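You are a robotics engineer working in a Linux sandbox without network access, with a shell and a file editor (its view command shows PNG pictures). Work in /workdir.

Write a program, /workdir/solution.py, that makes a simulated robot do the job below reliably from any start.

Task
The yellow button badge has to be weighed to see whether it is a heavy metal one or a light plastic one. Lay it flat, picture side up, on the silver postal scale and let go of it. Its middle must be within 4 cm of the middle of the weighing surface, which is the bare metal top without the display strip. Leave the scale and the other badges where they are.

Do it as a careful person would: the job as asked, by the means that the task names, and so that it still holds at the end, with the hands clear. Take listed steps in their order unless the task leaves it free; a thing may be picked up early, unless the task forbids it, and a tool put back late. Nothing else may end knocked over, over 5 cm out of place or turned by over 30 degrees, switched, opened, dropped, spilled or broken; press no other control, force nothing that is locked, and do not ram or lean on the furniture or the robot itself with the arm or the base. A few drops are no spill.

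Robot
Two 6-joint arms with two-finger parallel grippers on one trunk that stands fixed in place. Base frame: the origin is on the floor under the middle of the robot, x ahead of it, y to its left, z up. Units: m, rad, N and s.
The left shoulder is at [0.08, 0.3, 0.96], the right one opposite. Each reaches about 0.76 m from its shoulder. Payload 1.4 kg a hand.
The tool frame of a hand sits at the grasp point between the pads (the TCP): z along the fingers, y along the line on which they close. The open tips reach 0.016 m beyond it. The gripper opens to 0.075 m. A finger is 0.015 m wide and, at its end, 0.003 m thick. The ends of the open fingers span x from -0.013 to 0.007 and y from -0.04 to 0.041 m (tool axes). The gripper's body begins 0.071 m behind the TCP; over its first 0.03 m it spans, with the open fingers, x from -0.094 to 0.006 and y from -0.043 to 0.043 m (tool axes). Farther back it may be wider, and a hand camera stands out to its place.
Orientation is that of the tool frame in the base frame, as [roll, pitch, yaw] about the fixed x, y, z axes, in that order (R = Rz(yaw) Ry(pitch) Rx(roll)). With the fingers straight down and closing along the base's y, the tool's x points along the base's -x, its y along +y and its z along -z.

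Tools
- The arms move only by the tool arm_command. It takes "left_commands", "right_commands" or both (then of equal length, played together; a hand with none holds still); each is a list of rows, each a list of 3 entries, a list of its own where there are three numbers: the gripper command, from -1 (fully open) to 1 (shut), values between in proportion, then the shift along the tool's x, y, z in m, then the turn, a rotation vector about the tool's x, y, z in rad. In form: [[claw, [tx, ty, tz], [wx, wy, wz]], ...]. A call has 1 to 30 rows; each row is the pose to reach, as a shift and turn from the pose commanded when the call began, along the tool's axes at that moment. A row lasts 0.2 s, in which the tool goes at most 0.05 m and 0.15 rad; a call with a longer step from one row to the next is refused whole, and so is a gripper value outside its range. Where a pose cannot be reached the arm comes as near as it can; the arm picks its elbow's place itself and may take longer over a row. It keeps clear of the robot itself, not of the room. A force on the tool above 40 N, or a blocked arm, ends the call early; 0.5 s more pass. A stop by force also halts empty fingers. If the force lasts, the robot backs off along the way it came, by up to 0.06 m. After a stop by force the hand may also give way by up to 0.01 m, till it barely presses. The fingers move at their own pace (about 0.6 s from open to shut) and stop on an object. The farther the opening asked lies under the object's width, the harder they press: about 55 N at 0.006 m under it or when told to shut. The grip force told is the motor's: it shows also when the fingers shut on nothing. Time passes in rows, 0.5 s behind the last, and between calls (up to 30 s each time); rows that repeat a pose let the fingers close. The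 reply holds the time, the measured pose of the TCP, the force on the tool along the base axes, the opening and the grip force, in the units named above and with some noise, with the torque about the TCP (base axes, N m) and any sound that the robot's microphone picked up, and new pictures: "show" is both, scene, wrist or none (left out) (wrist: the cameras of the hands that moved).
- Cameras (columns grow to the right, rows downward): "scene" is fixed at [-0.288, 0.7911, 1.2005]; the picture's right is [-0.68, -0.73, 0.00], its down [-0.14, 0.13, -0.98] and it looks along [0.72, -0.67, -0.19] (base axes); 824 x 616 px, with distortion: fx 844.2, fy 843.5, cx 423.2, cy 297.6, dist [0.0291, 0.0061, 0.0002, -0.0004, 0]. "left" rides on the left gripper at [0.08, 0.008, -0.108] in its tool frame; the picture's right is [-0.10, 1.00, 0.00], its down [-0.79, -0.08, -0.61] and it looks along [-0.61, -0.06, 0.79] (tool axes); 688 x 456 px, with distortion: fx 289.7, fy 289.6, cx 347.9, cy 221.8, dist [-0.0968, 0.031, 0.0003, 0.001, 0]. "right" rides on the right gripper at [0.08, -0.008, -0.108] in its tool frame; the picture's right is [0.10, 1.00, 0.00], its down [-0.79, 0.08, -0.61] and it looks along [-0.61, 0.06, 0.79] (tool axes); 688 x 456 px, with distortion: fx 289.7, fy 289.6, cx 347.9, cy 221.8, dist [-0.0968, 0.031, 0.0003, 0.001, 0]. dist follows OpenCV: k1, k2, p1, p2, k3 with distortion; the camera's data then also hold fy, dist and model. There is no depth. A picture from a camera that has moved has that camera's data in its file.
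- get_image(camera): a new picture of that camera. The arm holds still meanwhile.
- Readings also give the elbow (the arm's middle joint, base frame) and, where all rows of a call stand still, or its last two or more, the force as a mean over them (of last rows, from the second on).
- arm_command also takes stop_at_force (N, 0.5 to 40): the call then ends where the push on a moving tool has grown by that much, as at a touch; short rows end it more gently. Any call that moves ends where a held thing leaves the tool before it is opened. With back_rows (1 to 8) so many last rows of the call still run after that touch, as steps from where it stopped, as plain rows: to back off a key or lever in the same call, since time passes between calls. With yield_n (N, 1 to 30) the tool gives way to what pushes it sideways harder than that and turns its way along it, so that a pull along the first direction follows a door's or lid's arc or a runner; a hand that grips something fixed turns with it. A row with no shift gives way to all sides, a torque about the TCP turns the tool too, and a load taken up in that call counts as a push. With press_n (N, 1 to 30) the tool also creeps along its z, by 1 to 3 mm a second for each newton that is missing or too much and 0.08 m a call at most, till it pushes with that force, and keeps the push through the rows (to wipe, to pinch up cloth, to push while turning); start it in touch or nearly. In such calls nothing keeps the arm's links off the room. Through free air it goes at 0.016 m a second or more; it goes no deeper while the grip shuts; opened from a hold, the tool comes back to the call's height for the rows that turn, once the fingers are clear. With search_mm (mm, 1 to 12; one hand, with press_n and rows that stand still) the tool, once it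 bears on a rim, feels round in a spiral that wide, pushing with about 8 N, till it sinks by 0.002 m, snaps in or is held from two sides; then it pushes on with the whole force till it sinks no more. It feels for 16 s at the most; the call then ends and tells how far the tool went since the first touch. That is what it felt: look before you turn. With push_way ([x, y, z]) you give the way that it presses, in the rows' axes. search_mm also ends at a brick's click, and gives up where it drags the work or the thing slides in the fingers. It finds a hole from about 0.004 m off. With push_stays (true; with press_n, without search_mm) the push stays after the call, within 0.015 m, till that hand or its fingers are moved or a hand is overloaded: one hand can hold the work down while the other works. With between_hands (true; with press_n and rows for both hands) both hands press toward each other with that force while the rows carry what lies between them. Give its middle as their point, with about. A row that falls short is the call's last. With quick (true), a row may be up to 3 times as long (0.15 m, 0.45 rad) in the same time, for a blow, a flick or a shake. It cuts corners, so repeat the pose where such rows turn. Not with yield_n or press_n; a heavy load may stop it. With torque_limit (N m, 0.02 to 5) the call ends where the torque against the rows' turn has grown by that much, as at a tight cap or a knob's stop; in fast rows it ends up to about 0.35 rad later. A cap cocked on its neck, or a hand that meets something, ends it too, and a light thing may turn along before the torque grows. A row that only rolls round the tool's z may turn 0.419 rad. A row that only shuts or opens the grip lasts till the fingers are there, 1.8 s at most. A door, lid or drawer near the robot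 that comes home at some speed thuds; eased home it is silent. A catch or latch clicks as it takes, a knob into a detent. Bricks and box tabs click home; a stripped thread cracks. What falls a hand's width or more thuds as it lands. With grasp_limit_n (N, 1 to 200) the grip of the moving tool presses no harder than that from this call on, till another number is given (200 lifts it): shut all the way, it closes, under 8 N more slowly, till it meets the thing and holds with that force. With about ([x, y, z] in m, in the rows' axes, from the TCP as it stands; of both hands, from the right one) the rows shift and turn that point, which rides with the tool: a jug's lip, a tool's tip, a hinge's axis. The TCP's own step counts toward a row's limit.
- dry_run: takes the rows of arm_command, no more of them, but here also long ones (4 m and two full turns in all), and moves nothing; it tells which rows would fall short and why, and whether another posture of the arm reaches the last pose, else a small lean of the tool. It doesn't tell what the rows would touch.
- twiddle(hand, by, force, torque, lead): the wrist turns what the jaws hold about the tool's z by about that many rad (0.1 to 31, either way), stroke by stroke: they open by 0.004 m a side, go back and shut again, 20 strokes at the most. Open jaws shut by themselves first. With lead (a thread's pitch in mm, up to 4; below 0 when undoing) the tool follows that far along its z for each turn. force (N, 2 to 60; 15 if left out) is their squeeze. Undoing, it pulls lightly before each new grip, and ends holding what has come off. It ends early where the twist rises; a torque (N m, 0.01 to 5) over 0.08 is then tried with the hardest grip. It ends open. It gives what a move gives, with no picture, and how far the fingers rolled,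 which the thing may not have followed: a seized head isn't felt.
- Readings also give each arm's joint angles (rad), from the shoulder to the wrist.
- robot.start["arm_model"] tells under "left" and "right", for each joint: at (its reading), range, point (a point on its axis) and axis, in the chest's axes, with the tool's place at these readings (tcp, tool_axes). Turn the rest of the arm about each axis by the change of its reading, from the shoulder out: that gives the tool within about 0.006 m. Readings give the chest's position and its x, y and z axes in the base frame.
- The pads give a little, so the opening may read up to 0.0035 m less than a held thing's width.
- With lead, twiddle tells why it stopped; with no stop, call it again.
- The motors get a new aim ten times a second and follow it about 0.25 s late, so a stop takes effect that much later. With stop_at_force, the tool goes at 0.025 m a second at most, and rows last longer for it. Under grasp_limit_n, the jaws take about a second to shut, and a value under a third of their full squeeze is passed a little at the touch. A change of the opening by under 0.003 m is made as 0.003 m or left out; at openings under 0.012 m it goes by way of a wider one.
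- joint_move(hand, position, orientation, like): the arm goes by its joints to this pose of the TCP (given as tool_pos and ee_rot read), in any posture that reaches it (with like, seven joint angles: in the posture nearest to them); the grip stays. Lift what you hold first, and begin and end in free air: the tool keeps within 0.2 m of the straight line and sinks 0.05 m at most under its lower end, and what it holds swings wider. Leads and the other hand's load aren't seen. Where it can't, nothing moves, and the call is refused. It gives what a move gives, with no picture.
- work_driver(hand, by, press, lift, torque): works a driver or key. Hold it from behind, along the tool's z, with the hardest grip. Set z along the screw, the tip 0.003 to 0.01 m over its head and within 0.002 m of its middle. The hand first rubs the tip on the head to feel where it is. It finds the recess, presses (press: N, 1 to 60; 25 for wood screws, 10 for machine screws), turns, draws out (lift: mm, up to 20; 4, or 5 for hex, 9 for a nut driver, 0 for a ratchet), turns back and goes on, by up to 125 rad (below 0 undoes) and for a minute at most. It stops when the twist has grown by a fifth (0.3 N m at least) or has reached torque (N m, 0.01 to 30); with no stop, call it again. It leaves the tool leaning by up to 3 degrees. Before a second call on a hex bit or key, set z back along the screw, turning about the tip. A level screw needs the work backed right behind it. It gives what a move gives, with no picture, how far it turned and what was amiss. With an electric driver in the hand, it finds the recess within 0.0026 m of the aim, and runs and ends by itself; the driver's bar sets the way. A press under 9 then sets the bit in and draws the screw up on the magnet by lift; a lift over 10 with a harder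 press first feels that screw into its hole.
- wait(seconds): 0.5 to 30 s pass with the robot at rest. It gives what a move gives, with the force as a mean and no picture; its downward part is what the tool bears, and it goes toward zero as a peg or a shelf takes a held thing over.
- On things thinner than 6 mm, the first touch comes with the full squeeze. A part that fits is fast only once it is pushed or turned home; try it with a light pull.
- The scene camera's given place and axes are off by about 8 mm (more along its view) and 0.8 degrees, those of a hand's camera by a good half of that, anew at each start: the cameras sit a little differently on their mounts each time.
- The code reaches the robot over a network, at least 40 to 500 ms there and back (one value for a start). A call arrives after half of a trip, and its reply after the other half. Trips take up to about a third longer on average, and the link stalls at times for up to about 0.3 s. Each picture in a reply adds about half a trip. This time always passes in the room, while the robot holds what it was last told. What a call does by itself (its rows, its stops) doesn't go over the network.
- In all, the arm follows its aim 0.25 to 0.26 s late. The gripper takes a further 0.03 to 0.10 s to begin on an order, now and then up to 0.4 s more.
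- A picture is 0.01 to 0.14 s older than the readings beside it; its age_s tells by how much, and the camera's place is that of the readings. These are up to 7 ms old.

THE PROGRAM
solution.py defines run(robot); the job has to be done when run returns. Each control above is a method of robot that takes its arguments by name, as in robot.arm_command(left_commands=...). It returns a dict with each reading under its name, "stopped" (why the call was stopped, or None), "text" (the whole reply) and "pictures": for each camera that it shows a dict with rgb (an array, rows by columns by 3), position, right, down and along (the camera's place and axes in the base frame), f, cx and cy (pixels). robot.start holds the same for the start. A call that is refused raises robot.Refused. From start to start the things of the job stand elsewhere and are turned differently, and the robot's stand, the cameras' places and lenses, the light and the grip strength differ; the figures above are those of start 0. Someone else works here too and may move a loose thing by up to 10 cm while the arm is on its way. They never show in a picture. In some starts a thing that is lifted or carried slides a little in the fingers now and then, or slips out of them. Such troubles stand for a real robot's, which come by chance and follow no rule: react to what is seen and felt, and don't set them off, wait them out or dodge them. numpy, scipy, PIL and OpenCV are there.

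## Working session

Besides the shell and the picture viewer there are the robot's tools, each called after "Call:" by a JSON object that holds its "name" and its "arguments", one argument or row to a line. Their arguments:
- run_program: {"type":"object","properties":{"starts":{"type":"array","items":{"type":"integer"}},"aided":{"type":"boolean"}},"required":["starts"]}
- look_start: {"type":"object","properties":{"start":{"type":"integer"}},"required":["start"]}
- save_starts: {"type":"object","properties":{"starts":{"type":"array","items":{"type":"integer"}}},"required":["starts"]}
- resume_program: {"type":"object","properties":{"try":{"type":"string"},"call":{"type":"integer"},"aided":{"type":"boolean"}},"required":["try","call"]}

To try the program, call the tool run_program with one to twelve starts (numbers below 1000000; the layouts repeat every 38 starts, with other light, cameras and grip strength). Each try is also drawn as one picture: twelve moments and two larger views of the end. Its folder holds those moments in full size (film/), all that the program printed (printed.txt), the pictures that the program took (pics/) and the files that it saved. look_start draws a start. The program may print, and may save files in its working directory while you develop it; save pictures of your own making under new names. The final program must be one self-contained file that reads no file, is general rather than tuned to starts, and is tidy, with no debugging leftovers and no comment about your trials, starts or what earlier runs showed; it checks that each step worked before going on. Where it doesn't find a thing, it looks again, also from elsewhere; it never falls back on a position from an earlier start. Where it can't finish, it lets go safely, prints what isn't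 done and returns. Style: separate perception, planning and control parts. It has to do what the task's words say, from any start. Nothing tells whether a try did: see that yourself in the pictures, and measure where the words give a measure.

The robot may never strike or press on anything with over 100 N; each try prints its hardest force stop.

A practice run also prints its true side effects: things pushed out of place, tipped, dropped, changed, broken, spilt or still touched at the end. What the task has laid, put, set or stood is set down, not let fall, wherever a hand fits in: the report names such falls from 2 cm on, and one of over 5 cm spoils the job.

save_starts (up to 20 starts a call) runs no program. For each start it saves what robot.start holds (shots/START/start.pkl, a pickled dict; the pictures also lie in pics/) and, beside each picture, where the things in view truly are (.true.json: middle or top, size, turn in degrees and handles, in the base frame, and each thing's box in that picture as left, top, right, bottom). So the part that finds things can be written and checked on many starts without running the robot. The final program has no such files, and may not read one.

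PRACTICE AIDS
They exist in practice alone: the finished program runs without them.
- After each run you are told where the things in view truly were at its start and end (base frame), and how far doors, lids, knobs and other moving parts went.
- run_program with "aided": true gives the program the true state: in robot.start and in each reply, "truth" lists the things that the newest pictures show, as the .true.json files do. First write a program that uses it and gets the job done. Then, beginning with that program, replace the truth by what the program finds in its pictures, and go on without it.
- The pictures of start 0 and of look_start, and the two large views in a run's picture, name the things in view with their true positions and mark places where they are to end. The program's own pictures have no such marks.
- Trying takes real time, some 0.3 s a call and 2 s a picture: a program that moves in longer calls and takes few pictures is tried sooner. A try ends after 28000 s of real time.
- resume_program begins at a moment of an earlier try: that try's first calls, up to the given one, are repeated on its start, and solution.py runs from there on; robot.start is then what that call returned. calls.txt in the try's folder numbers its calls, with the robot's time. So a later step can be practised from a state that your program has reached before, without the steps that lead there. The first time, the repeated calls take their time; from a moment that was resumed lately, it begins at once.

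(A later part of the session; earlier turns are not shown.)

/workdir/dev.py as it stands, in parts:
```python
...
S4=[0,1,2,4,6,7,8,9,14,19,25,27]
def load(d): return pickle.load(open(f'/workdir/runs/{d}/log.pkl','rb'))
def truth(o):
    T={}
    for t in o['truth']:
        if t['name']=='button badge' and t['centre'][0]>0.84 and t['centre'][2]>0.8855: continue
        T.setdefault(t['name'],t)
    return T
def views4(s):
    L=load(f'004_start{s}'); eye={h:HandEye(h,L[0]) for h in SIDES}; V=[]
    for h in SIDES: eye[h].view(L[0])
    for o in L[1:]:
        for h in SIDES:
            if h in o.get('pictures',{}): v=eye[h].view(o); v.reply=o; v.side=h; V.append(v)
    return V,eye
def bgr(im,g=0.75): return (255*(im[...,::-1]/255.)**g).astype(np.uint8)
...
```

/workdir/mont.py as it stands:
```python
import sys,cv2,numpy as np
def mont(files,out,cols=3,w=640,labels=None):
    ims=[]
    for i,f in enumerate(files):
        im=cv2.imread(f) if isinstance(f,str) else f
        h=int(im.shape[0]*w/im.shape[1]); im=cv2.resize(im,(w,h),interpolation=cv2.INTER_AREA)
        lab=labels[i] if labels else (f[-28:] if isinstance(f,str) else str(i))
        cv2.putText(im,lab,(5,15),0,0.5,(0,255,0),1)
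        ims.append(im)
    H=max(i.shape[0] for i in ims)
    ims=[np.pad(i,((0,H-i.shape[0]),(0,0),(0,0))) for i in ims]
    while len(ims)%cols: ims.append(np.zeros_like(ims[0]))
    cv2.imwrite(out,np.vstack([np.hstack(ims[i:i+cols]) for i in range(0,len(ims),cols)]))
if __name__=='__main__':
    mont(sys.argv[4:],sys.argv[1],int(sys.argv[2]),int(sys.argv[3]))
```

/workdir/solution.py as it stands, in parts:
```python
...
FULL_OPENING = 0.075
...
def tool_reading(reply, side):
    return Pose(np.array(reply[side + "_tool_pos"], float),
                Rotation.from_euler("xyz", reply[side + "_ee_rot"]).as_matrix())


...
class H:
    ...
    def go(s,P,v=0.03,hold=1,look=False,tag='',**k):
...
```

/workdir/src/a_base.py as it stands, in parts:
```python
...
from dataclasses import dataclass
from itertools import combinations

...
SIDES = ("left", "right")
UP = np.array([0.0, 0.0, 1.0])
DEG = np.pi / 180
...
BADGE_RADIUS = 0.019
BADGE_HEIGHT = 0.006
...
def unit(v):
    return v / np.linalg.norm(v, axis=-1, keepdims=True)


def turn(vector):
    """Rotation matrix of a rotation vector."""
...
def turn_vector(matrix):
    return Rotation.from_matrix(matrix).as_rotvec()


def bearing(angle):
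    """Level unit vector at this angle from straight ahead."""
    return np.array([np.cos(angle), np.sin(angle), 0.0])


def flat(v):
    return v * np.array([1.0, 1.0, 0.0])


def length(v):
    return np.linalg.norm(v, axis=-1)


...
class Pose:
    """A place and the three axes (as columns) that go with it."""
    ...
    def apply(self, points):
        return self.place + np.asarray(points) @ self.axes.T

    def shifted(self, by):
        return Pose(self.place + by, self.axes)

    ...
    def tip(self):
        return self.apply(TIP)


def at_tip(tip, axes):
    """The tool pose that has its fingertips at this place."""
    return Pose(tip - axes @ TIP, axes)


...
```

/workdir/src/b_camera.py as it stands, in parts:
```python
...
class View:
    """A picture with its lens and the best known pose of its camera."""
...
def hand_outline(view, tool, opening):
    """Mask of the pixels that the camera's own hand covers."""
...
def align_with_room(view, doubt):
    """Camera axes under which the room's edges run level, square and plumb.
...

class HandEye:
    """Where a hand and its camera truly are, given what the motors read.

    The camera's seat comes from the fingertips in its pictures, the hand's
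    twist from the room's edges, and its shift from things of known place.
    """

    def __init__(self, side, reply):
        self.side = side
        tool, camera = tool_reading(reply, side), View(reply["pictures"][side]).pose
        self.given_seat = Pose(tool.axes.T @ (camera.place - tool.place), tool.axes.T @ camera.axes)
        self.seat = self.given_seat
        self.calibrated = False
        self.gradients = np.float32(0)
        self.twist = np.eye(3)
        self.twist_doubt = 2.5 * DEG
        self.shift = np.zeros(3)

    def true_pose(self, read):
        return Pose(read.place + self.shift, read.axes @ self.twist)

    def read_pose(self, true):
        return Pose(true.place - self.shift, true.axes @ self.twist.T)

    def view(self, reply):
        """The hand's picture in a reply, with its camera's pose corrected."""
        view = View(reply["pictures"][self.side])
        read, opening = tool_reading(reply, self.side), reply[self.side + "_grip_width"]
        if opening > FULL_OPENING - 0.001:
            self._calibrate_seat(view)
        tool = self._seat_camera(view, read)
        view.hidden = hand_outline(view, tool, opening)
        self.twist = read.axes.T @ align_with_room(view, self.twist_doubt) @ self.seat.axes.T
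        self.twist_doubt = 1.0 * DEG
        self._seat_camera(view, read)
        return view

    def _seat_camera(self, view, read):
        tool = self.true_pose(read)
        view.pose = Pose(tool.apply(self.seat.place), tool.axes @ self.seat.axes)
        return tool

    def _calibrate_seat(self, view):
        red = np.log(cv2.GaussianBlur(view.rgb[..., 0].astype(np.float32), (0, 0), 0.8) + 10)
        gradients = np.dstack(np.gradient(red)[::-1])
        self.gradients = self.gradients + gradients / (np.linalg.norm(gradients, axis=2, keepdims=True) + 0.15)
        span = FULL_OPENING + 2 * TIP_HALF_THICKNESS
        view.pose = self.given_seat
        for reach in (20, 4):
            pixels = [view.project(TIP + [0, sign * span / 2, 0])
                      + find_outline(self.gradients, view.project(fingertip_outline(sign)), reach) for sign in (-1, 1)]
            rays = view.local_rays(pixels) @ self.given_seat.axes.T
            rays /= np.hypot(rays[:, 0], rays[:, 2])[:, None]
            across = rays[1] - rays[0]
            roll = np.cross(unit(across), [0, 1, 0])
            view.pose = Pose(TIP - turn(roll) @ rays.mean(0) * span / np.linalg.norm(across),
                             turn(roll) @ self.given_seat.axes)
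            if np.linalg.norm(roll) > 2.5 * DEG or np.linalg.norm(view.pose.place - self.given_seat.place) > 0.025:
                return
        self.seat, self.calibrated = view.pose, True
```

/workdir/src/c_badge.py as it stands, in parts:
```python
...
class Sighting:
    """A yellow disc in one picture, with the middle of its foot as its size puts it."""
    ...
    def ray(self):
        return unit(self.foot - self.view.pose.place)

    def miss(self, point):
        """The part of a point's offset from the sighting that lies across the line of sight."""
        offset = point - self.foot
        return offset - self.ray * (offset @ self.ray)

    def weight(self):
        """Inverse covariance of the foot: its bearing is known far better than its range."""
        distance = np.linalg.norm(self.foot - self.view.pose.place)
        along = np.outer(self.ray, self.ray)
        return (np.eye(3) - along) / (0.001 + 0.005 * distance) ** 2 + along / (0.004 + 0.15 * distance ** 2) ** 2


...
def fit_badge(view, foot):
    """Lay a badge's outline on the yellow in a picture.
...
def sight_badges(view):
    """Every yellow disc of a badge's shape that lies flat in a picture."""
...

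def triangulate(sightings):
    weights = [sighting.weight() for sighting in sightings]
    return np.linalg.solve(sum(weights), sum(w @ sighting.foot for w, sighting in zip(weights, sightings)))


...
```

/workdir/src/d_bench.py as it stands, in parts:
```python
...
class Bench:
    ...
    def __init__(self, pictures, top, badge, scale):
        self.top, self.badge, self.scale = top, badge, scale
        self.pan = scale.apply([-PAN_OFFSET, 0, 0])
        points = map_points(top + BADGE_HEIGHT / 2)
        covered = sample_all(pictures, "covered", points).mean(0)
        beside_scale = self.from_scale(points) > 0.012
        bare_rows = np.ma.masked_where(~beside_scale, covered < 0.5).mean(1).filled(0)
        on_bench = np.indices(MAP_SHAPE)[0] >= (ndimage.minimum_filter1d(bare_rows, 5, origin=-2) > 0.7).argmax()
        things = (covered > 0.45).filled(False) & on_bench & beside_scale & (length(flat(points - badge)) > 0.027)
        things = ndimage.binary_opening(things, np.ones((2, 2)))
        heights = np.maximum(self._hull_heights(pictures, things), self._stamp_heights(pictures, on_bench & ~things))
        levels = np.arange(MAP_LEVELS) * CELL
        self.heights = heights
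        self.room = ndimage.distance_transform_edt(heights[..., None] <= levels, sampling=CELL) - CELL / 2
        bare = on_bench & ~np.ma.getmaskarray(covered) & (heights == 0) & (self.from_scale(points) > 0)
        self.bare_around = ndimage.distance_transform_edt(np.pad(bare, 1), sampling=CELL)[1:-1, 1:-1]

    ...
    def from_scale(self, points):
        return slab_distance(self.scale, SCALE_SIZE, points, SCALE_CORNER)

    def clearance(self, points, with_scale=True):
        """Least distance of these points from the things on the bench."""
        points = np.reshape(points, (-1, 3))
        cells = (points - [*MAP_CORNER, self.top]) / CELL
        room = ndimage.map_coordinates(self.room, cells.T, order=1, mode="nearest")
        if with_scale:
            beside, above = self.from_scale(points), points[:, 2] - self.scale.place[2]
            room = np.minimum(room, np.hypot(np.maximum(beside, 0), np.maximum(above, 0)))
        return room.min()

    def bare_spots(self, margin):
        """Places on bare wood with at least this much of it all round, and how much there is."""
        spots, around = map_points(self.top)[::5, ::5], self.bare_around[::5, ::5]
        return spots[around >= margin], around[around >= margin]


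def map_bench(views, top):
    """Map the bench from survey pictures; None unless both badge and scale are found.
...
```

View /workdir/tmp/a.png

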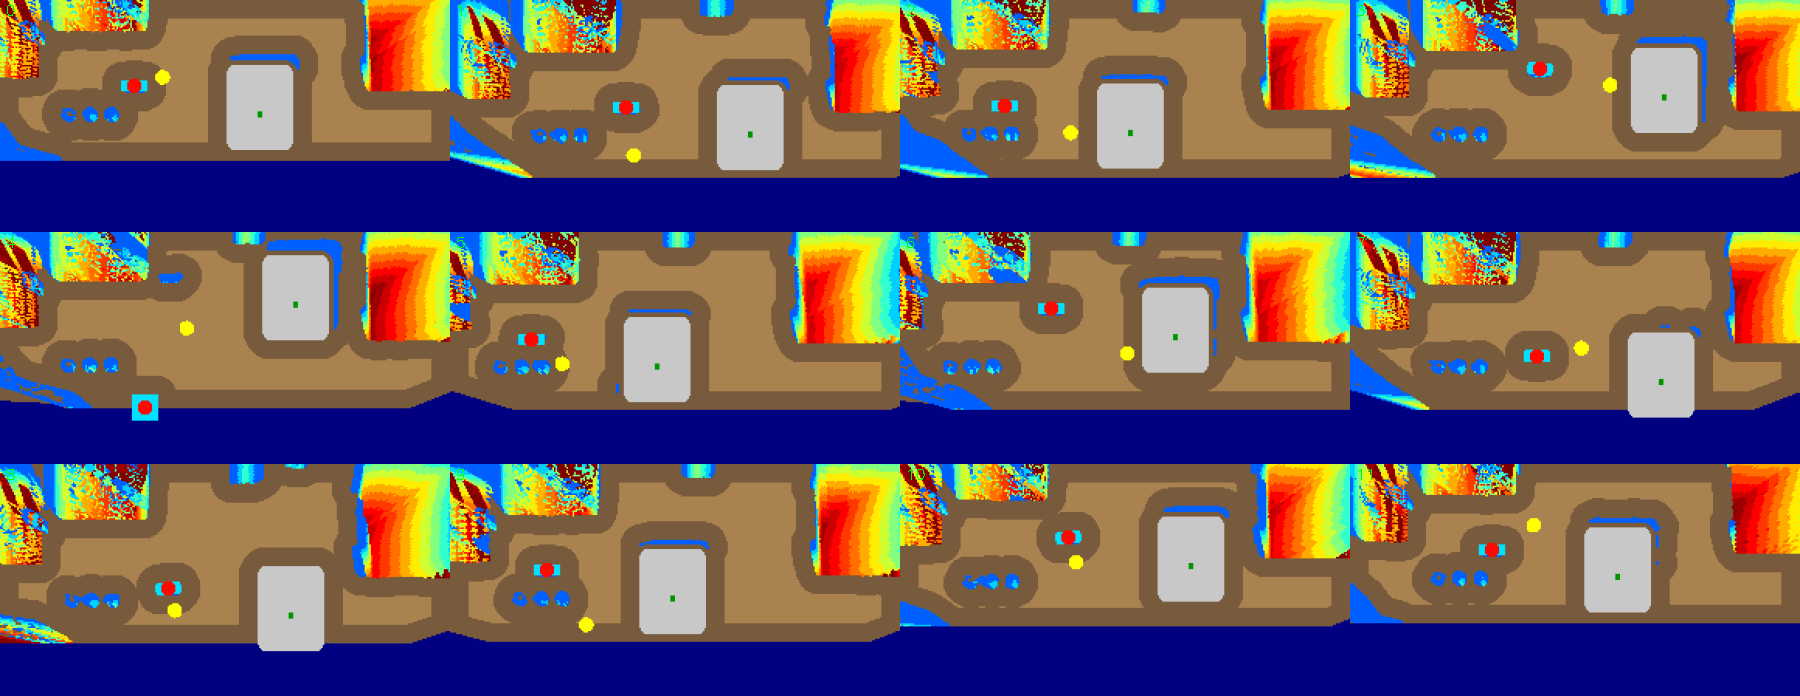

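```bash
cd /workdir && sed -i 's/self._stamp_heights(pictures, on_bench & ~things)/self._stamp_heights(pictures, on_bench)/' src/d_bench.py && cat > src/e_plan.py <<'E'
# ---------------------------------------------------------------------------
# Planning
# ---------------------------------------------------------------------------

GRASP_OPENING = 0.053
CARRY_HEIGHT = 0.030
TRAVEL_HEIGHT = 0.11
LEAST_CLEARANCE = 0.005
LEAST_REACH = 0.004


def hand_axes(heading, lean, roll=0.0):
    """Fingers leaning from plumb toward a heading; without roll they close along a level line."""
    return turn(heading * UP) @ turn([0, -lean, 0]) @ np.diag([-1.0, 1.0, -1.0]) @ turn(roll * UP)


def line(start, end, step, swing=0.1):
    """Poses after start, up to end, whose fingertips run straight."""
    spin, way = turn_vector(end.axes @ start.axes.T), end.tip - start.tip
    count = int(np.ceil(max(length(way) / step, length(spin) / swing, 1e-6)))
    return [at_tip(start.tip + way * k / count, turn(spin * k / count) @ start.axes) for k in range(1, count + 1)]


class ArmModel:
    """What an arm can reach and how much room its hand takes."""

    def __init__(self, start, eye):
        model, chest = start["arm_model"][eye.side], np.array(start["chest position"])
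        base, shoulder, _, elbow, pitch, yaw, roll = np.array(model["point"]) + chest
        tool = Pose(np.array(model["tcp"]) + chest, np.array(model["tool_axes"]).T)
        wrist = roll + tool.axes[:, 2] * ((yaw - roll) @ tool.axes[:, 2])
        self.eye, self.base = eye, flat(base)
        self.shoulder = np.array([length(flat(shoulder - base)), shoulder[2]])
        self.upper, self.fore, self.link = length(elbow - shoulder), length(pitch - elbow), length(wrist - pitch)
        self.wrist = (wrist - tool.place) @ tool.axes
        self.most_bend = self._posture(tool)[1] + model["range"][4][1] - model["at"][4]

    def _posture(self, read):
        """Stretch left in the arm, and bend of the wrist, at a pose as the motors read it."""
        wrist = read.apply(self.wrist) - self.base
        pitch = np.arctan2(read.axes[2, 2], read.axes[:, 2] @ unit(flat(wrist)))
        span = np.array([length(flat(wrist)), wrist[2]]) - self.link * bearing(pitch)[:2] - self.shoulder
        cosine = (span @ span + self.fore ** 2 - self.upper ** 2) / (2 * self.fore * length(span))
        forearm = np.arctan2(span[1], span[0]) - np.arccos(np.clip(cosine, -1, 1))
        return self.upper + self.fore - length(span), forearm - pitch

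    def spare_reach(self, pose):
        """Margin to the arm's limits in metres, counting ten degrees of wrist as about 2 cm."""
        stretch, bend = self._posture(self.eye.read_pose(pose))
        return min(stretch, 0.12 * (self.most_bend - bend))

    def heading_to(self, point):
        return np.arctan2(point[1] - self.base[1], point[0] - self.base[0])

    def eased(self, pose):
        """A pose in free air, leaned outward as far as it takes to be in reach."""
        pivot = np.cross(bearing(self.heading_to(pose.tip)), UP)
        poses = [at_tip(pose.tip, turn(pivot * extra) @ pose.axes) for extra in np.arange(0, 31, 2) * DEG]
        return next((p for p in poses if self.spare_reach(p) > 0.006), max(poses, key=self.spare_reach))

    def bulk(self, opening):
        """Points on the fingers, the gripper's body and the camera, in tool axes."""
        points = []
        for z in (0.016, 0.008, 0.0, -0.01, -0.02, -0.034, -0.048, -0.062):
            front, back, outer = (np.interp(-z, [-0.016, 0.0, 0.062], values) for values in
                                  ([-0.004, -0.017, -0.075], [0.007, 0.007, 0.004], [0.003, 0.0065, 0.031]))
            points += [(x, sign * (opening / 2 + y), z)
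                       for x in np.linspace(front, back, 4) for y in (0, outer) for sign in (-1, 1)]
        for z, half in ((-0.068, 0.043), (-0.085, 0.043), (-0.105, 0.043), (-0.135, 0.036), (-0.17, 0.036)):
            points += [(x, y, z) for x in np.linspace(-0.094, 0.006, 5) for y in np.linspace(-half, half, 5)]
        camera = self.eye.given_seat
        points += list(camera.apply(0.012 * (np.indices((2, 2, 2)).reshape(3, -1).T * 2 - 1)))
        points += list(np.linspace([0, 0, -0.12], camera.place, 6) + [0, 0, 0.008])
        return np.array(points)


@dataclass
class Stance:
    """A way to stand the fingertips on a spot."""
    pose: Pose
    lean: float
    merit: float


@dataclass
class Carry:
    """Pick the badge up, take it along a low path and set it down."""
    side: str
    grasp: Pose
    path: list
    release: Pose
    merit: float


@dataclass
class Drag:
    """Press a shut hand on the badge and slide it over the bench."""
    side: str
    press: Pose
    way: np.ndarray
    merit: float


def worth(clearance, reach):
    """Merit of the margins to things and to the arm's limits, each counted up to what is ample."""
    return np.interp(clearance, [0, 0.01, 0.025], [-0.6, 0.6, 1.0]) + np.interp(reach, [0, 0.015], [0.0, 0.4])


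def best(options):
    return max((option for option in options if option is not None), key=lambda option: option.merit, default=None)


class Planner:
    """Chooses the next move of the badge: onto the pan, or to where a hand can take it there from."""

    def __init__(self, bench, arms):
        self.bench, self.arms = bench, arms
        self.bulks = {side: arm.bulk(GRASP_OPENING) for side, arm in arms.items()}
        self.known_stances = {}

    def next_move(self, may_grasp=True):
        badge = self.bench.badge
        move = (self.delivery(badge) or self.relay(badge)) if may_grasp else None
        if move is None or move.merit < 0.6:
            return self.drag(badge) or move
        return move

    def delivery(self, spot):
        """The best carry from a spot to the pan, aiming a little short if its middle is hard to reach."""
        options = []
        for side, arm in self.arms.items():
            for short in (0.0, 0.008, 0.016):
                carry = self.carry(side, spot, self.bench.pan - short * bearing(arm.heading_to(self.bench.pan)))
                if carry is not None:
                    carry.merit -= 15 * short
                    options.append(carry)
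        return best(options)

    def relay(self, badge):
        """The best carry to bare wood from where a second carry reaches the pan."""
        spots, around = self.bench.bare_spots(0.05)
        pan = self.bench.pan
        arm = min(self.arms.values(), key=lambda a: length(pan - a.base))
        cost = (length(spots - badge) + length(spots - pan) - 3 * np.minimum(around, 0.08)
                + 3 * np.maximum(length(flat(spots) - arm.base) - 0.56, 0))
        options = []
        for spot in spread(spots[np.argsort(cost)], 12):
            first, second = best(self.carry(side, badge, spot) for side in self.arms), self.delivery(spot)
            if first and second:
                first.merit = min(first.merit, second.merit) + 0.2 * max(first.merit, second.merit) - 0.3
                options.append(first)
        return best(options)

    def drag(self, badge):
        """The best short slide over the bench to where the badge can be grasped well."""
        spots, around = self.bench.bare_spots(0.04)
        ways = length(spots - badge)
        far = np.min([length(flat(spots) - arm.base) for arm in self.arms.values()], axis=0)
        cost = ways - 2 * np.minimum(around, 0.07) + 4 * np.maximum(far - 0.63, 0)
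        near = [spot for spot in spots[np.argsort(cost)] if 0.025 < length(spot - badge) < 0.16]
        options = []
        for spot in spread((spot for spot in near if self.free_slide(badge, spot)), 10):
            grasp = best(stance for side in self.arms for stance in self.stances(side, spot))
            slide = best(self.slide(side, badge, spot) for side in self.arms) if grasp else None
            if slide:
                slide.merit += grasp.merit - 4 * length(slide.way)
                options.append(slide)
        return best(options)

    def free_slide(self, start, end):
        room = [self.bench.clearance(point + BADGE_HEIGHT / 2 * UP) for point in np.linspace(start, end, 12)]
        return min(room[1:]) > min(BADGE_RADIUS + 0.01, room[0] - 0.001)

    def slide(self, side, badge, spot):
        """The best way for one hand to drag the badge; rolling the hand lets it lean, and reach, farther."""
        arm, way, options = self.arms[side], flat(spot - badge), []
        bulk, radial = arm.bulk(0.0), arm.heading_to(badge)
        for short, aside, lean, roll in product((0.0, 0.008), (-20, 0, 20), range(30, 70, 3), (-55, -35, 0, 35, 55)):
            axes = hand_axes(radial + aside * DEG, lean * DEG, roll * DEG)
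            press = at_tip(badge + BADGE_HEIGHT * UP - short * bearing(radial), axes)
            poses = [press.shifted(share * way) for share in (0, 0.5, 1)]
            reach = min(arm.spare_reach(pose) for pose in poses)
            if reach < 0.002:
                continue
            clearance = min(self.room_above(bulk, pose) for pose in poses)
            if clearance > LEAST_CLEARANCE:
                merit = worth(clearance, reach) - 25 * short - (abs(aside) + abs(roll) + lean) / 200
                options.append(Drag(side, press, way, merit))
        return best(options)

    def room_above(self, bulk, pose):
        """Clearance of a hand that comes down to a pose; all but its fingers must also clear the bench."""
        points = pose.apply(bulk)
        on_scale = self.bench.from_scale(pose.tip) < 0
        floor = self.bench.scale.place[2] if on_scale else self.bench.top
        body = points[bulk[:, 2] < -0.04]
        below = np.where(self.bench.from_scale(body) < 0.01, floor, self.bench.top)
        passed = [points + rise * UP for rise in (0.0, 0.02, 0.05)]
        return min(self.bench.clearance(passed, not on_scale), 1.5 * np.min(body[:, 2] - below))

    def stances(self, side, spot):
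        """The ways for one hand to grasp or release at a spot, best first."""
        key = side, tuple(spot)
        if key not in self.known_stances:
            arm, found = self.arms[side], []
            for aside, lean in product(range(-70, 71, 10), (18, 24, 30, 35, 39, 42, 45, 48, 51, 54, 57)):
                pose = at_tip(spot, hand_axes(arm.heading_to(spot) + aside * DEG, lean * DEG))
                reach = min(arm.spare_reach(pose), arm.spare_reach(pose.shifted(0.025 * UP)))
                clearance = self.room_above(self.bulks[side], pose) if reach > LEAST_REACH else 0.0
                if clearance > LEAST_CLEARANCE:
                    found.append(Stance(pose, lean, worth(clearance, reach) - abs(aside) / 200 - abs(lean - 28) / 100))
            self.known_stances[key] = sorted(found, key=lambda stance: -stance.merit)
        return self.known_stances[key]

    def carry(self, side, origin, goal):
        """The best carry by one hand that leaves the badge about as level as it lay."""
        pairs = [(min(a.merit, b.merit) + 0.3 * max(a.merit, b.merit) - abs(a.lean - b.lean) / 50, a.pose, b.pose)
                 for a in self.stances(side, origin) for b in self.stances(side, goal) if abs(a.lean - b.lean) <= 12]
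        pairs.sort(key=lambda pair: -pair[0])
        for merit, grasp, release in pairs[:5] + pairs[5:200:20]:
            path = self.low_path(side, grasp, release)
            if path:
                return Carry(side, grasp, path, release, merit)
        return None

    def low_path(self, side, grasp, release):
        """Corners of a path just over the scale's height that keeps clear of taller things."""
        start, end = (at_tip(flat(pose.tip) + (self.bench.top + CARRY_HEIGHT) * UP, pose.axes)
                      for pose in (grasp, release))
        arm, bulk = self.arms[side], self.arms[side].bulk(2 * BADGE_RADIUS)
        rim = [BADGE_RADIUS * bearing(angle) for angle in np.arange(8) * np.pi / 4]

        def room(pose):
            return self.bench.clearance(np.vstack([pose.apply(bulk), pose.tip + rim]), with_scale=False)

        def sound(corners):
            for pose in (pose for a, b in zip(corners, corners[1:]) for pose in line(a, b, 0.012)):
                freed = min(room(start) + 0.25 * length(pose.tip - start.tip),
                            room(end) + 0.25 * length(pose.tip - end.tip), 0.025)
                if arm.spare_reach(pose) < LEAST_REACH / 2 or room(pose) < 0.8 * freed:
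                    return False
            return True

        detours = [at_tip(start.tip + far * bearing(angle), start.axes)
                   for far in (0.05, 0.09, 0.14, 0.2) for angle in np.arange(12) * np.pi / 6]
        detours.sort(key=lambda via: length(via.tip - start.tip) + length(via.tip - end.tip))
        return next(filter(sound, [[start, end]] + [[start, via, end] for via in detours]), None)


def spread(spots, count, apart=0.03):
    """The first few spots that lie apart from each other."""
    chosen = []
    for spot in spots:
        if all(length(spot - other) > apart for other in chosen):
            chosen.append(spot)
        if len(chosen) == count:
            break
    return chosen
E
sed -i 's/from itertools import combinations/from itertools import combinations, product/' src/a_base.py
cat >> dev.py <<'E'
def describe(m,arms):
    if m is None: return 'NONE'
    def st(p):
        a=p.axes[:,2]; h=np.arctan2(a[1],a[0])-arms[m.side].heading_to(p.tip); l=np.arccos(-a[2]); r=np.arcsin(p.axes[2,1]/np.sin(l))
        return f"({p.tip[0]:.3f},{p.tip[1]:.3f}) r{length(flat(p.tip)-arms[m.side].base):.3f} aside {h/DEG:.0f} lean {l/DEG:.0f} roll {r/DEG:.0f} spare {1e3*arms[m.side].spare_reach(p):.0f}"
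    if isinstance(m,Carry): return f"CARRY {m.side} {m.merit:.2f} {st(m.grasp)} -> {st(m.release)} corners {len(m.path)}"
    return f"DRAG {m.side} {m.merit:.2f} {st(m.press)} way {m.way}"
E
cat > t19.py <<'E'
from dev import *
import time,dev
dev.debug=lambda *a:None
for s in S4:
    L=load(f'004_start{s}'); V,eye=views4(s); V=V[:5]; T=truth(V[3].reply)
    B=map_bench(V,None); t0=time.time()
    arms={h:ArmModel(L[0],eye[h]) for h in SIDES}
    m=Planner(B,arms).next_move()
    print(s,describe(m,arms),f'{time.time()-t0:.1f}s')
    if s==4:
        B.badge=np.array([.748,-.019,B.top]); print(describe(Planner(B,arms).next_move(),arms),f'{time.time()-t0:.1f}s')
a=arms['left']
for z in (1.08,1.10,1.12):
  for r in (.28,.30,.32): print(z,r,[round(1e3*a.spare_reach(at_tip(a.base+[r,0,z],hand_axes(0,l*DEG)))) for l in (22,25,28,31)])
E
python3 t19.py
```

```text
0 CARRY left 1.00 (0.698,0.238) r0.641 aside 30 lean 51 roll 0 spare 25 -> (0.602,-0.012) r0.625 aside 0 lean 51 roll 0 spare 61 corners 2 0.1s
1 CARRY left 1.45 (0.496,0.185) r0.451 aside 0 lean 48 roll 0 spare 184 -> (0.550,-0.116) r0.643 aside 0 lean 48 roll 0 spare 21 corners 2 0.3s
2 CARRY left 1.79 (0.555,0.218) r0.501 aside 0 lean 30 roll 0 spare 91 -> (0.554,0.064) r0.548 aside 0 lean 30 roll 0 spare 42 corners 2 0.2s
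4 DRAG left 1.85 (0.678,-0.013) r0.693 aside 0 lean 51 roll -55 spare 14 way [-0.06  0.03  0.  ] 6.1s
DRAG left 0.12 (0.741,-0.016) r0.750 aside -20 lean 66 roll 55 spare 6 way [-0.13  0.04  0.  ] 8.9s
6 CARRY left 1.17 (0.649,0.177) r0.602 aside 0 lean 35 roll 0 spare 23 -> (0.540,-0.020) r0.577 aside 0 lean 35 roll 0 spare 47 corners 2 1.5s
7 CARRY left 1.34 (0.557,0.369) r0.502 aside -60 lean 24 roll 0 spare 29 -> (0.550,0.124) r0.521 aside -0 lean 24 roll 0 spare 35 corners 2 0.2s
8 CARRY left 1.17 (0.584,0.072) r0.571 aside -50 lean 45 roll 0 spare 41 -> (0.626,-0.052) r0.666 aside 0 lean 51 roll 0 spare 26 corners 2 0.2s
9 CARRY left 1.48 (0.597,0.061) r0.588 aside 10 lean 45 roll 0 spare 57 -> (0.510,-0.144) r0.632 aside 0 lean 48 roll 0 spare 24 corners 2 0.3s
14 CARRY left 1.59 (0.519,0.207) r0.468 aside 10 lean 42 roll 0 spare 152 -> (0.506,-0.092) r0.594 aside 0 lean 42 roll 0 spare 35 corners 2 0.3s
19 CARRY left 1.79 (0.482,0.307) r0.422 aside 0 lean 30 roll 0 spare 127 -> (0.550,0.084) r0.536 aside 0 lean 30 roll 0 spare 44 corners 2 0.2s
25 DRAG left 2.42 (0.644,0.205) r0.591 aside 0 lean 39 roll 0 spare 23 way [-0.02  0.02  0.  ] 4.5s
27 DRAG left 1.99 (0.739,0.185) r0.689 aside 0 lean 51 roll 35 spare 15 way [-0.06 -0.    0.  ] 4.5s
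1.08 0.28 [20, 27, 34, 41]
1.08 0.3 [20, 28, 36, 43]
1.08 0.32 [20, 28, 37, 45]
1.1 0.28 [9, 17, 24, 32]
1.1 0.3 [10, 18, 26, 34]
1.1 0.32 [9, 18, 26, 35]
1.12 0.28 [-2, 6, 14, 22]
1.12 0.3 [-2, 6, 15, 23]
1.12 0.32 [-4, 6, 15, 24]
```

```bash
cd /workdir && python3 - <<'E'
s=open('src/b_camera.py').read()
a=s.index('class HandEye')
s=s[:a]+'''class HandEye:
    """Where a hand and its camera truly point, given what the motors read.

    The camera's seat on the hand comes from the open fingertips in its
    pictures, and the hand's twist against its reading from the room's edges.
    """

    def __init__(self, side, reply):
        self.side = side
        tool, camera = tool_reading(reply, side), View(reply["pictures"][side]).pose
        self.given_seat = Pose(tool.axes.T @ (camera.place - tool.place), tool.axes.T @ camera.axes)
        self.seat = self.given_seat
        self.gradients = np.float32(0)
        self.twist = np.eye(3)
        self.twist_doubt = 2.5 * DEG
        self.calibrate_seat(reply)

    def true_pose(self, read):
        return Pose(read.place, read.axes @ self.twist)

    def read_pose(self, true):
        return Pose(true.place, true.axes @ self.twist.T)

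    def view(self, reply):
        """The hand's picture in a reply, with its camera's pose corrected."""
        view, read = View(reply["pictures"][self.side]), tool_reading(reply, self.side)
        tool = self._seat_camera(view, read)
        view.hidden = hand_outline(view, tool, reply[self.side + "_grip_width"])
        self.twist = read.axes.T @ align_with_room(view, self.twist_doubt) @ self.seat.axes.T
        self.twist_doubt = 1.0 * DEG
        self._seat_camera(view, read)
        return view

    def _seat_camera(self, view, read):
        tool = self.true_pose(read)
        view.pose = Pose(tool.apply(self.seat.place), tool.axes @ self.seat.axes)
        return tool

    def calibrate_seat(self, reply):
        """Add a picture of the fully open fingers; over several, only the fingers' edges add up."""
        if reply[self.side + "_grip_width"] < FULL_OPENING - 0.001:
            return
        view = View(reply["pictures"][self.side])
'''+s[s.index("        red = np.log(cv2.GaussianBlur(view.rgb[..., 0]"):].replace("self.seat, self.calibrated = view.pose, True","self.seat = view.pose")
open('src/b_camera.py','w').write(s)

s=open('src/c_badge.py').read()
s=s.replace('''        return (np.eye(3) - along) / (0.001 + 0.005 * distance) ** 2 + along / (0.004 + 0.15 * distance ** 2) ** 2
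''','''        range_doubt = (0.003 + 0.15 * distance ** 2) / min(1.0, 2 * -self.ray[2]) ** 2
        return (np.eye(3) - along) / (0.0005 + 0.005 * distance) ** 2 + along / range_doubt ** 2
''')
s=s.replace('''def triangulate(sightings):
    weights = [sighting.weight() for sighting in sightings]
    return np.linalg.solve(sum(weights), sum(w @ sighting.foot for w, sighting in zip(weights, sightings)))
''','''def triangulate(sightings, height=0.0, height_doubt=np.inf):
    """The foot that suits these sightings best, and what is known of its height."""
    weights = [sighting.weight() for sighting in sightings] + [np.outer(UP, UP) / height_doubt ** 2]
    feet = [sighting.foot for sighting in sightings] + [height * UP]
    return np.linalg.solve(sum(weights), sum(weight @ foot for weight, foot in zip(weights, feet)))
''')
s+='''

def sight_near(view, foot, within):
    """The badge in a picture, provided that it is still about where it was; else None."""
    distance = length(foot - view.pose.place)
    fitted, match = fit_badge(view, foot)
    found = sight_badges(view) + ([Sighting(view, fitted)] if match > 0.55 else [])
    found = [s for s in found if length(s.miss(foot)) < within and length(s.foot - foot) < 0.25 * distance]
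    return min(found, key=lambda sighting: length(sighting.miss(foot)), default=None)
'''
open('src/c_badge.py','w').write(s)

s=open('src/d_bench.py').read()
s=s.replace('''        self.top, self.badge, self.scale = top, badge, scale
''','''        self.top, self.scale = top, scale
        self.badge = flat(badge) + self.surface(badge) * UP
''')
s=s.replace('''    def clearance(self''','''    def surface(self, point):
        """Height of what a thing at this place would lie on."""
        return self.scale.place[2] if self.from_scale(point) < 0 else self.top

    def clearance(self''')
open('src/d_bench.py','w').write(s)
s=open('src/e_plan.py').read()
s=s.replace('''        on_scale = self.bench.from_scale(pose.tip) < 0
        floor = self.bench.scale.place[2] if on_scale else self.bench.top
''','''        floor = self.bench.surface(pose.tip)
''').replace("self.bench.clearance(passed, not on_scale)","self.bench.clearance(passed, with_scale=floor == self.bench.top)")
s=s.replace('''        move = (self.delivery(badge) or self.relay(badge)) if may_grasp else None
        if move is None or move.merit < 0.6:
            return self.drag(badge) or move
        return move
''','''        move = self.delivery(badge) if may_grasp else None
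        if may_grasp and (move is None or move.merit < 0.8):
            move = best([move, self.relay(badge)])
        if move is None or move.merit < 0.4:
            move = self.drag(badge) or move
        return move
''')
open('src/e_plan.py','w').write(s)
s=open('dev.py').read()
a=s.index('def views4'); b=s.index('def bgr')
s=s[:a]+'''def views4(s):
    L=load(f'004_start{s}'); eye={h:HandEye(h,L[0]) for h in SIDES}; V=[]
    R=[(h,o) for o in L[1:] for h in SIDES if h in o.get('pictures',{})]
    for h,o in R[:5]: eye[h].calibrate_seat(o)
    for h,o in R: v=eye[h].view(o); v.reply=o; v.side=h; V.append(v)
    return V,eye
'''+s[b:]
open('dev.py','w').write(s)
E
cat > src/f_control.py <<'E'
# ---------------------------------------------------------------------------
# Control
# ---------------------------------------------------------------------------

GRIP_FORCE = 22.0
TOUCH_FORCE = 2.0
DRAG_FORCE = 3.0
PAD_BELOW_TIP = 0.002


class Setback(Exception):
    """A step did not work out, so the job has to look afresh."""


class Hand:
    """One arm, moved in true poses.

    Every call goes by the way from the measured pose to the goal, so that
    calling again takes up the sag and slack of the soft joints.
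    """

    def __init__(self, robot, side):
        self.robot, self.side, self.reply = robot, side, robot.start
        self.eye = HandEye(side, robot.start)
        self.arm = ArmModel(robot.start, self.eye)
        self.opening = FULL_OPENING

    @property
    def pose(self):
        return self.eye.true_pose(tool_reading(self.reply, self.side))

    @property
    def holds_badge(self):
        return self.opening == 0 and abs(self.reply[self.side + "_grip_width"] - 2 * BADGE_RADIUS) < 0.009

    def _send(self, poses, **options):
        read, claw = tool_reading(self.reply, self.side), 1 - 2 * self.opening / FULL_OPENING
        rows = [[claw, ((aim.place - read.place) @ read.axes).tolist(), turn_vector(read.axes.T @ aim.axes).tolist()]
                for aim in map(self.eye.read_pose, poses)]
        try:
            self.reply = self.robot.arm_command(**{self.side + "_commands": rows}, **options)
        except self.robot.Refused as refusal:
            raise Setback(f"a move was refused: {refusal}") from None
        if self.reply["stopped"]:
            raise Setback(self.reply["stopped"])

    def move(self, goal, step=0.01, within=0.02, tries=3, free_air=False):
        """Go straight to a pose, again if need be; tells whether the fingertips got there."""
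        for _ in range(tries):
            poses = line(self.pose, goal, step)[:28]
            poses = [self.arm.eased(pose) for pose in poses] if free_air else poses
            poses = [part for a, b in zip([self.pose] + poses, poses) for part in line(a, b, 0.035, 0.12)][:29]
            self._send(poses + poses[-1:])
            if length(self.pose.tip - goal.tip) < within:
                return True
        return False

    def travel(self, goal, height):
        """Rise to a safe height, if not there yet, and go to a pose in free air."""
        rise = height - self.pose.tip[2]
        if rise > 0.02 and not self.move(self.pose.shifted(rise * UP), 0.015, free_air=True):
            raise Setback("the hand cannot rise")
        if not self.move(goal, 0.03, within=0.025, free_air=True):
            raise Setback("the hand does not get where it was sent")

    def set_opening(self, opening):
        self.opening = opening
        self._send([self.pose] * 3, grasp_limit_n=GRIP_FORCE)

    def press(self, force, poses):
        """Run through poses while bearing down on what lies under the fingertips."""
        down = -UP @ tool_reading(self.reply, self.side).axes
        self._send(poses, press_n=force, push_way=down.tolist())

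    def touch_down(self, expected):
        """Sink till the hand bears on something, which must be at about this height."""
        for _ in range(3):
            before = self.pose.tip[2]
            self.press(TOUCH_FORCE, [self.pose] * 10)
            if before - self.pose.tip[2] < 0.02:
                break
        debug("touch", 1e3 * (self.pose.tip[2] - expected), self.reply[self.side + "_force"])
        return abs(self.pose.tip[2] - expected) < 0.011

    def picture(self):
        self._send([self.pose], show="wrist")
        self.eye.calibrate_seat(self.reply)
        return self.reply

    def look(self):
        return self.eye.view(self.picture())


class Approach:
    """Brings a hand down to the badge, steered by its own camera."""

    def __init__(self, hand, bench, pose):
        self.hand, self.bench = hand, bench
        self.foot, self.offset, self.axes = bench.badge, pose.tip - bench.badge, pose.axes
        self.height = bench.badge[2], 0.005
        self.sightings = []

    def aim(self, above):
        return at_tip(self.foot + self.offset + above * UP, self.axes)

    def check_badge(self):
        """Look, and correct the badge's place; if it was moved, the plan no longer holds."""
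        sighting = sight_near(self.hand.look(), self.foot, 0.008 if self.sightings else 0.016)
        if sighting is None:
            raise Setback("the badge is not where it was")
        self.sightings.append(sighting)
        self.foot = triangulate(self.sightings, *self.height)
        debug("sight", 1e3 * (self.foot - self.bench.badge), "miss", 1e3 * length(sighting.miss(self.foot)))

    def hover(self, opening):
        hand, safe = self.hand, self.bench.top + TRAVEL_HEIGHT
        back = -0.03 * unit(flat(self.axes[:, 2]))
        hand.travel(self.aim(safe - self.foot[2]).shifted(back), safe)
        self.check_badge()
        hand.set_opening(opening)
        hand.move(self.aim(safe - self.foot[2] - 0.015), within=0.008, free_air=True)
        hand.move(self.aim(0.045), within=0.006, free_air=True)
        self.check_badge()

    def land(self, above):
        """From just over the badge, sink till the fingertips touch."""
        hand = self.hand
        hand.move(self.aim(above + 0.01), 0.005, within=0.004)
        self.check_badge()
        if not hand.move(self.aim(above), 0.003, within=0.002, tries=4) and \
                length(flat(hand.pose.tip - self.aim(0).tip)) > 0.005:
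            raise Setback("the hand does not settle over the badge")
        debug("before touch", 1e3 * (hand.pose.tip - self.aim(0).tip))
        if not hand.touch_down(self.aim(PAD_BELOW_TIP).tip[2]):
            raise Setback("the fingers came down on something else")


def pick_up(hand, bench, grasp):
    """Take the badge by its rim; returns how far the hand's heights lie above the map's."""
    approach = Approach(hand, bench, grasp)
    approach.hover(GRASP_OPENING)
    for _ in range(3):
        approach.land(0.009)
        approach.height = hand.pose.tip[2] - PAD_BELOW_TIP, 0.001
        approach.check_badge()
        off = flat(approach.foot - hand.pose.tip)
        debug("off", 1e3 * off @ hand_axes(np.arctan2(*grasp.axes[1::-1, 2]), 0) * [-1, 1, 0])
        if length(off) < 0.005:
            break
        hand.move(hand.pose.shifted(0.02 * UP), within=0.008)
    else:
        raise Setback("the fingers do not come down beside the badge")
    lift = hand.pose.tip[2] - grasp.tip[2]
    hand.set_opening(0.0)
    debug("width", hand.reply[hand.side + "_grip_width"] * 1e3)
    if not hand.holds_badge:
        raise Setback("the fingers missed the badge")
    return lift


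def carry_along(hand, corners):
    """Lift the badge to the first corner's height and follow the corners in short, checked legs."""
    if not hand.move(hand.pose.shifted((corners[0].tip[2] - hand.pose.tip[2]) * UP), 0.005, within=0.006, tries=4):
        debug("lift short", 1e3 * (hand.pose.tip - corners[0].tip))
    for pose in (pose for a, b in zip(corners, corners[1:]) for pose in line(a, b, 0.045, 0.3)):
        hand.move(pose, within=0.008, tries=2)
        debug("leg", round(1e3 * (hand.pose.tip - pose.tip)[2]), end="")
        if not hand.holds_badge:
            raise Setback("the badge slipped from the fingers")
        if hand.pose.tip[2] < pose.tip[2] - 0.008 or length(flat(hand.pose.tip - pose.tip)) > 0.012:
            raise Setback("the hand strayed from its path")


def set_down(hand, release):
    """Lower the badge till it bears on what is under it, and only then let go."""
    hand.move(release.shifted(0.007 * UP), 0.004, within=0.005)
    if not hand.touch_down(release.tip[2]):
        debug("odd height")
    hand.set_opening(GRASP_OPENING + 0.004)


def carry_out(hand, bench, carry):
    lift = pick_up(hand, bench, carry.grasp) * UP
    carry_along(hand, [corner.shifted(lift) for corner in carry.path])
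    set_down(hand, carry.release.shifted(lift))


def drag_out(hand, bench, drag):
    approach = Approach(hand, bench, drag.press)
    approach.hover(0.0)
    approach.land(0.006)
    hand.press(DRAG_FORCE, line(hand.pose, hand.pose.shifted(drag.way), 0.006)[:30])


E
cat > src/g_job.py <<'E'
# ---------------------------------------------------------------------------
# The job
# ---------------------------------------------------------------------------

ROUNDS = 10
WELL_ON_PAN = 0.03
# Lookouts: distance of the fingertips from the arm's base, their height over the shoulder and the
# hand's lean; then, for the left arm and mirrored for the right, bearings from the base and headings.
LOOKOUTS = [(0.30, 0.14, 28, [(25, 10), (-30, -30), (0, -12)]),
            (0.40, 0.14, 32, [(15, -15), (-35, -10), (-10, -35)]),
            (0.36, 0.08, 20, [(25, 0), (-35, -35), (-5, 10)])]


class Job:
    def __init__(self, robot):
        self.hands = {side: Hand(robot, side) for side in SIDES}
        self.top = None
        self.safe_height = max(hand.pose.tip[2] for hand in self.hands.values()) + TRAVEL_HEIGHT

    def lookouts(self, hand, plan):
        distance, height, lean, ways = plan
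        arm, mirror = hand.arm, DEG if hand.side == "left" else -DEG
        return [at_tip(arm.base + distance * bearing(mirror * angle) + (arm.shoulder[1] + height) * UP,
                       hand_axes(mirror * heading, lean * DEG)) for angle, heading in ways]

    def withdraw(self):
        """Take both hands up and back, open, out of the cameras' way."""
        for hand in self.hands.values():
            hand.travel(self.lookouts(hand, LOOKOUTS[0])[-1], self.safe_height)
            if hand.opening < FULL_OPENING:
                hand.set_opening(FULL_OPENING)

    def survey(self):
        """Map the bench, from further lookouts if the first don't show badge and scale."""
        self.withdraw()
        views = []
        for plan in LOOKOUTS:
            for hand in self.hands.values():
                replies = []
                for pose in self.lookouts(hand, plan):
                    hand.travel(pose, self.safe_height)
                    replies.append(hand.picture())
                views += [hand.eye.view(reply) for reply in replies]
            bench = map_bench(views, self.top)
            if bench is not None:
                self.top, self.safe_height = bench.top, bench.top + TRAVEL_HEIGHT
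                return bench
        return None

    def work(self):
        """Move the badge till a survey shows it on the pan; returns what is left undone, if anything."""
        for _ in range(ROUNDS):
            bench = self.survey()
            if bench is None:
                return "the yellow badge or the scale was not found"
            debug("\nbadge", 1e3 * bench.badge, "pan", 1e3 * bench.pan)
            if length(flat(bench.badge - bench.pan)) < WELL_ON_PAN:
                return None
            move = Planner(bench, {side: hand.arm for side, hand in self.hands.items()}).next_move()
            if move is None:
                return "no hand can get at the yellow badge"
            hand = self.hands[move.side]
            debug(describe(move, {side: hand.arm for side, hand in self.hands.items()}))
            try:
                (carry_out if isinstance(move, Carry) else drag_out)(hand, bench, move)
            except Setback as setback:
                print(f"Looking again: {setback}")
                if hand.holds_badge:
                    set_down(hand, at_tip(flat(hand.pose.tip) + bench.surface(hand.pose.tip) * UP, hand.pose.axes))
        return "the yellow badge could not be brought onto the pan"


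def run(robot):
    try:
        undone = Job(robot).work()
    except Setback as setback:
        undone = str(setback)
    print(f"Not done: {undone}." if undone else "Done: the yellow badge lies on the scale.")
E
cat > src/z_dev.py <<'E'


import pickle as _pk
np.set_printoptions(precision=1,suppress=True,linewidth=170)
_OUT=[]; _LOG=[]
def debug(*a,end='\n'):
    _OUT.append(' '.join(f'{x:.2f}' if isinstance(x,(float,np.floating)) else str(x) for x in a)+(end or ' '))
def describe(m,arms):
    def st(p):
        a=p.axes[:,2]; h=np.arctan2(a[1],a[0])-arms[m.side].heading_to(p.tip); l=np.arccos(-a[2]); r=np.arcsin(p.axes[2,1]/np.sin(l))
        return f"({p.tip[0]:.3f},{p.tip[1]:.3f}) r{length(flat(p.tip)-arms[m.side].base):.3f} aside {h/DEG:.0f} lean {l/DEG:.0f} roll {r/DEG:.0f} spare {1e3*arms[m.side].spare_reach(p):.0f}"
    if isinstance(m,Carry): return f"CARRY {m.side} {m.merit:.2f} {st(m.grasp)} -> {st(m.release)} corners {len(m.path)}"
    return f"DRAG {m.side} {m.merit:.2f} {st(m.press)} way {1e3*m.way}"
_print=print
def print(*a): debug(*a); _print(str(a[0])[:60])
class _Rob:
    def __init__(s,r): s.r=r; s.start=r.start; s.Refused=r.Refused; _LOG.append(r.start)
    def arm_command(s,**k):
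        o=s.r.arm_command(**k); o['args']=k; o['at']=len(_OUT); _LOG.append(o)
        if 'out of reach' in o['text']: debug(f'[short#{len(_LOG)-1}]',end='')
        if o['stopped']: debug(f'[stop#{len(_LOG)-1}]',end='')
        if 'show' in k: debug(f'#{len(_LOG)-1}',end='')
        for l in o['text'].split('\n'):
            if 'sound' in l or 'thud' in l or 'click' in l: debug('[',l,']')
        return o
_run=run
def run(robot):
    try: _run(_Rob(robot))
    finally:
        open('dbg.txt','w').write(''.join(_OUT)); _pk.dump(_LOG,open('log.pkl','wb'))
E
cat > build.sh <<'E'
#!/bin/bash
cd /workdir; python3 - <<'P'
import glob
open('solution.py','w').write('\n\n\n'.join(open(f).read().strip('\n') for f in sorted(glob.glob('src/[a-z]_*.py')))+'\n')
P
python3 -c "import solution" && wc -l solution.py
E
chmod +x build.sh; ./build.sh; python3 t19.py | head -13 | cut -c1-170
```

```text
1192 solution.py
0 CARRY left 0.68 (0.698,0.238) r0.641 aside 30 lean 51 roll 0 spare 25 -> (0.602,-0.012) r0.625 aside 0 lean 51 roll 0 spare 61 corners 2 1.4s
1 CARRY left 1.44 (0.496,0.185) r0.451 aside 0 lean 48 roll 0 spare 183 -> (0.550,-0.116) r0.643 aside 0 lean 48 roll 0 spare 21 corners 2 0.4s
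2 CARRY left 1.79 (0.555,0.218) r0.502 aside 0 lean 30 roll 0 spare 91 -> (0.554,0.064) r0.548 aside 0 lean 30 roll 0 spare 42 corners 2 0.2s
4 DRAG left 1.85 (0.678,-0.013) r0.693 aside 0 lean 54 roll -55 spare 25 way [-0.06  0.03  0.  ] 6.3s
DRAG left 0.12 (0.741,-0.016) r0.750 aside -20 lean 66 roll 55 spare 6 way [-0.13  0.04  0.  ] 9.2s
6 CARRY left 1.17 (0.649,0.176) r0.602 aside 0 lean 35 roll 0 spare 23 -> (0.540,-0.020) r0.577 aside 0 lean 35 roll 0 spare 47 corners 2 2.0s
7 CARRY left 1.34 (0.557,0.369) r0.502 aside -60 lean 24 roll 0 spare 29 -> (0.550,0.124) r0.521 aside -0 lean 24 roll 0 spare 35 corners 2 0.3s
8 CARRY left 1.17 (0.584,0.072) r0.571 aside -50 lean 45 roll 0 spare 41 -> (0.626,-0.052) r0.666 aside 0 lean 51 roll 0 spare 26 corners 2 0.1s
9 CARRY left 1.48 (0.596,0.061) r0.587 aside 10 lean 45 roll 0 spare 58 -> (0.510,-0.144) r0.632 aside 0 lean 48 roll 0 spare 24 corners 2 0.3s
14 CARRY left 1.59 (0.519,0.207) r0.468 aside 10 lean 42 roll 0 spare 152 -> (0.506,-0.092) r0.594 aside 0 lean 42 roll 0 spare 35 corners 2 0.4s
19 CARRY left 1.79 (0.483,0.307) r0.424 aside 0 lean 30 roll 0 spare 127 -> (0.554,0.084) r0.539 aside 0 lean 30 roll 0 spare 41 corners 2 0.3s
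25 CARRY left 1.67 (0.643,0.205) r0.591 aside -0 lean 39 roll 0 spare 25 -> (0.540,0.100) r0.520 aside 0 lean 39 roll 0 spare 92 corners 2 1.3s
27 DRAG left 1.99 (0.739,0.185) r0.689 aside 0 lean 51 roll 35 spare 15 way [-0.06 -0.    0.  ] 5.1s
```

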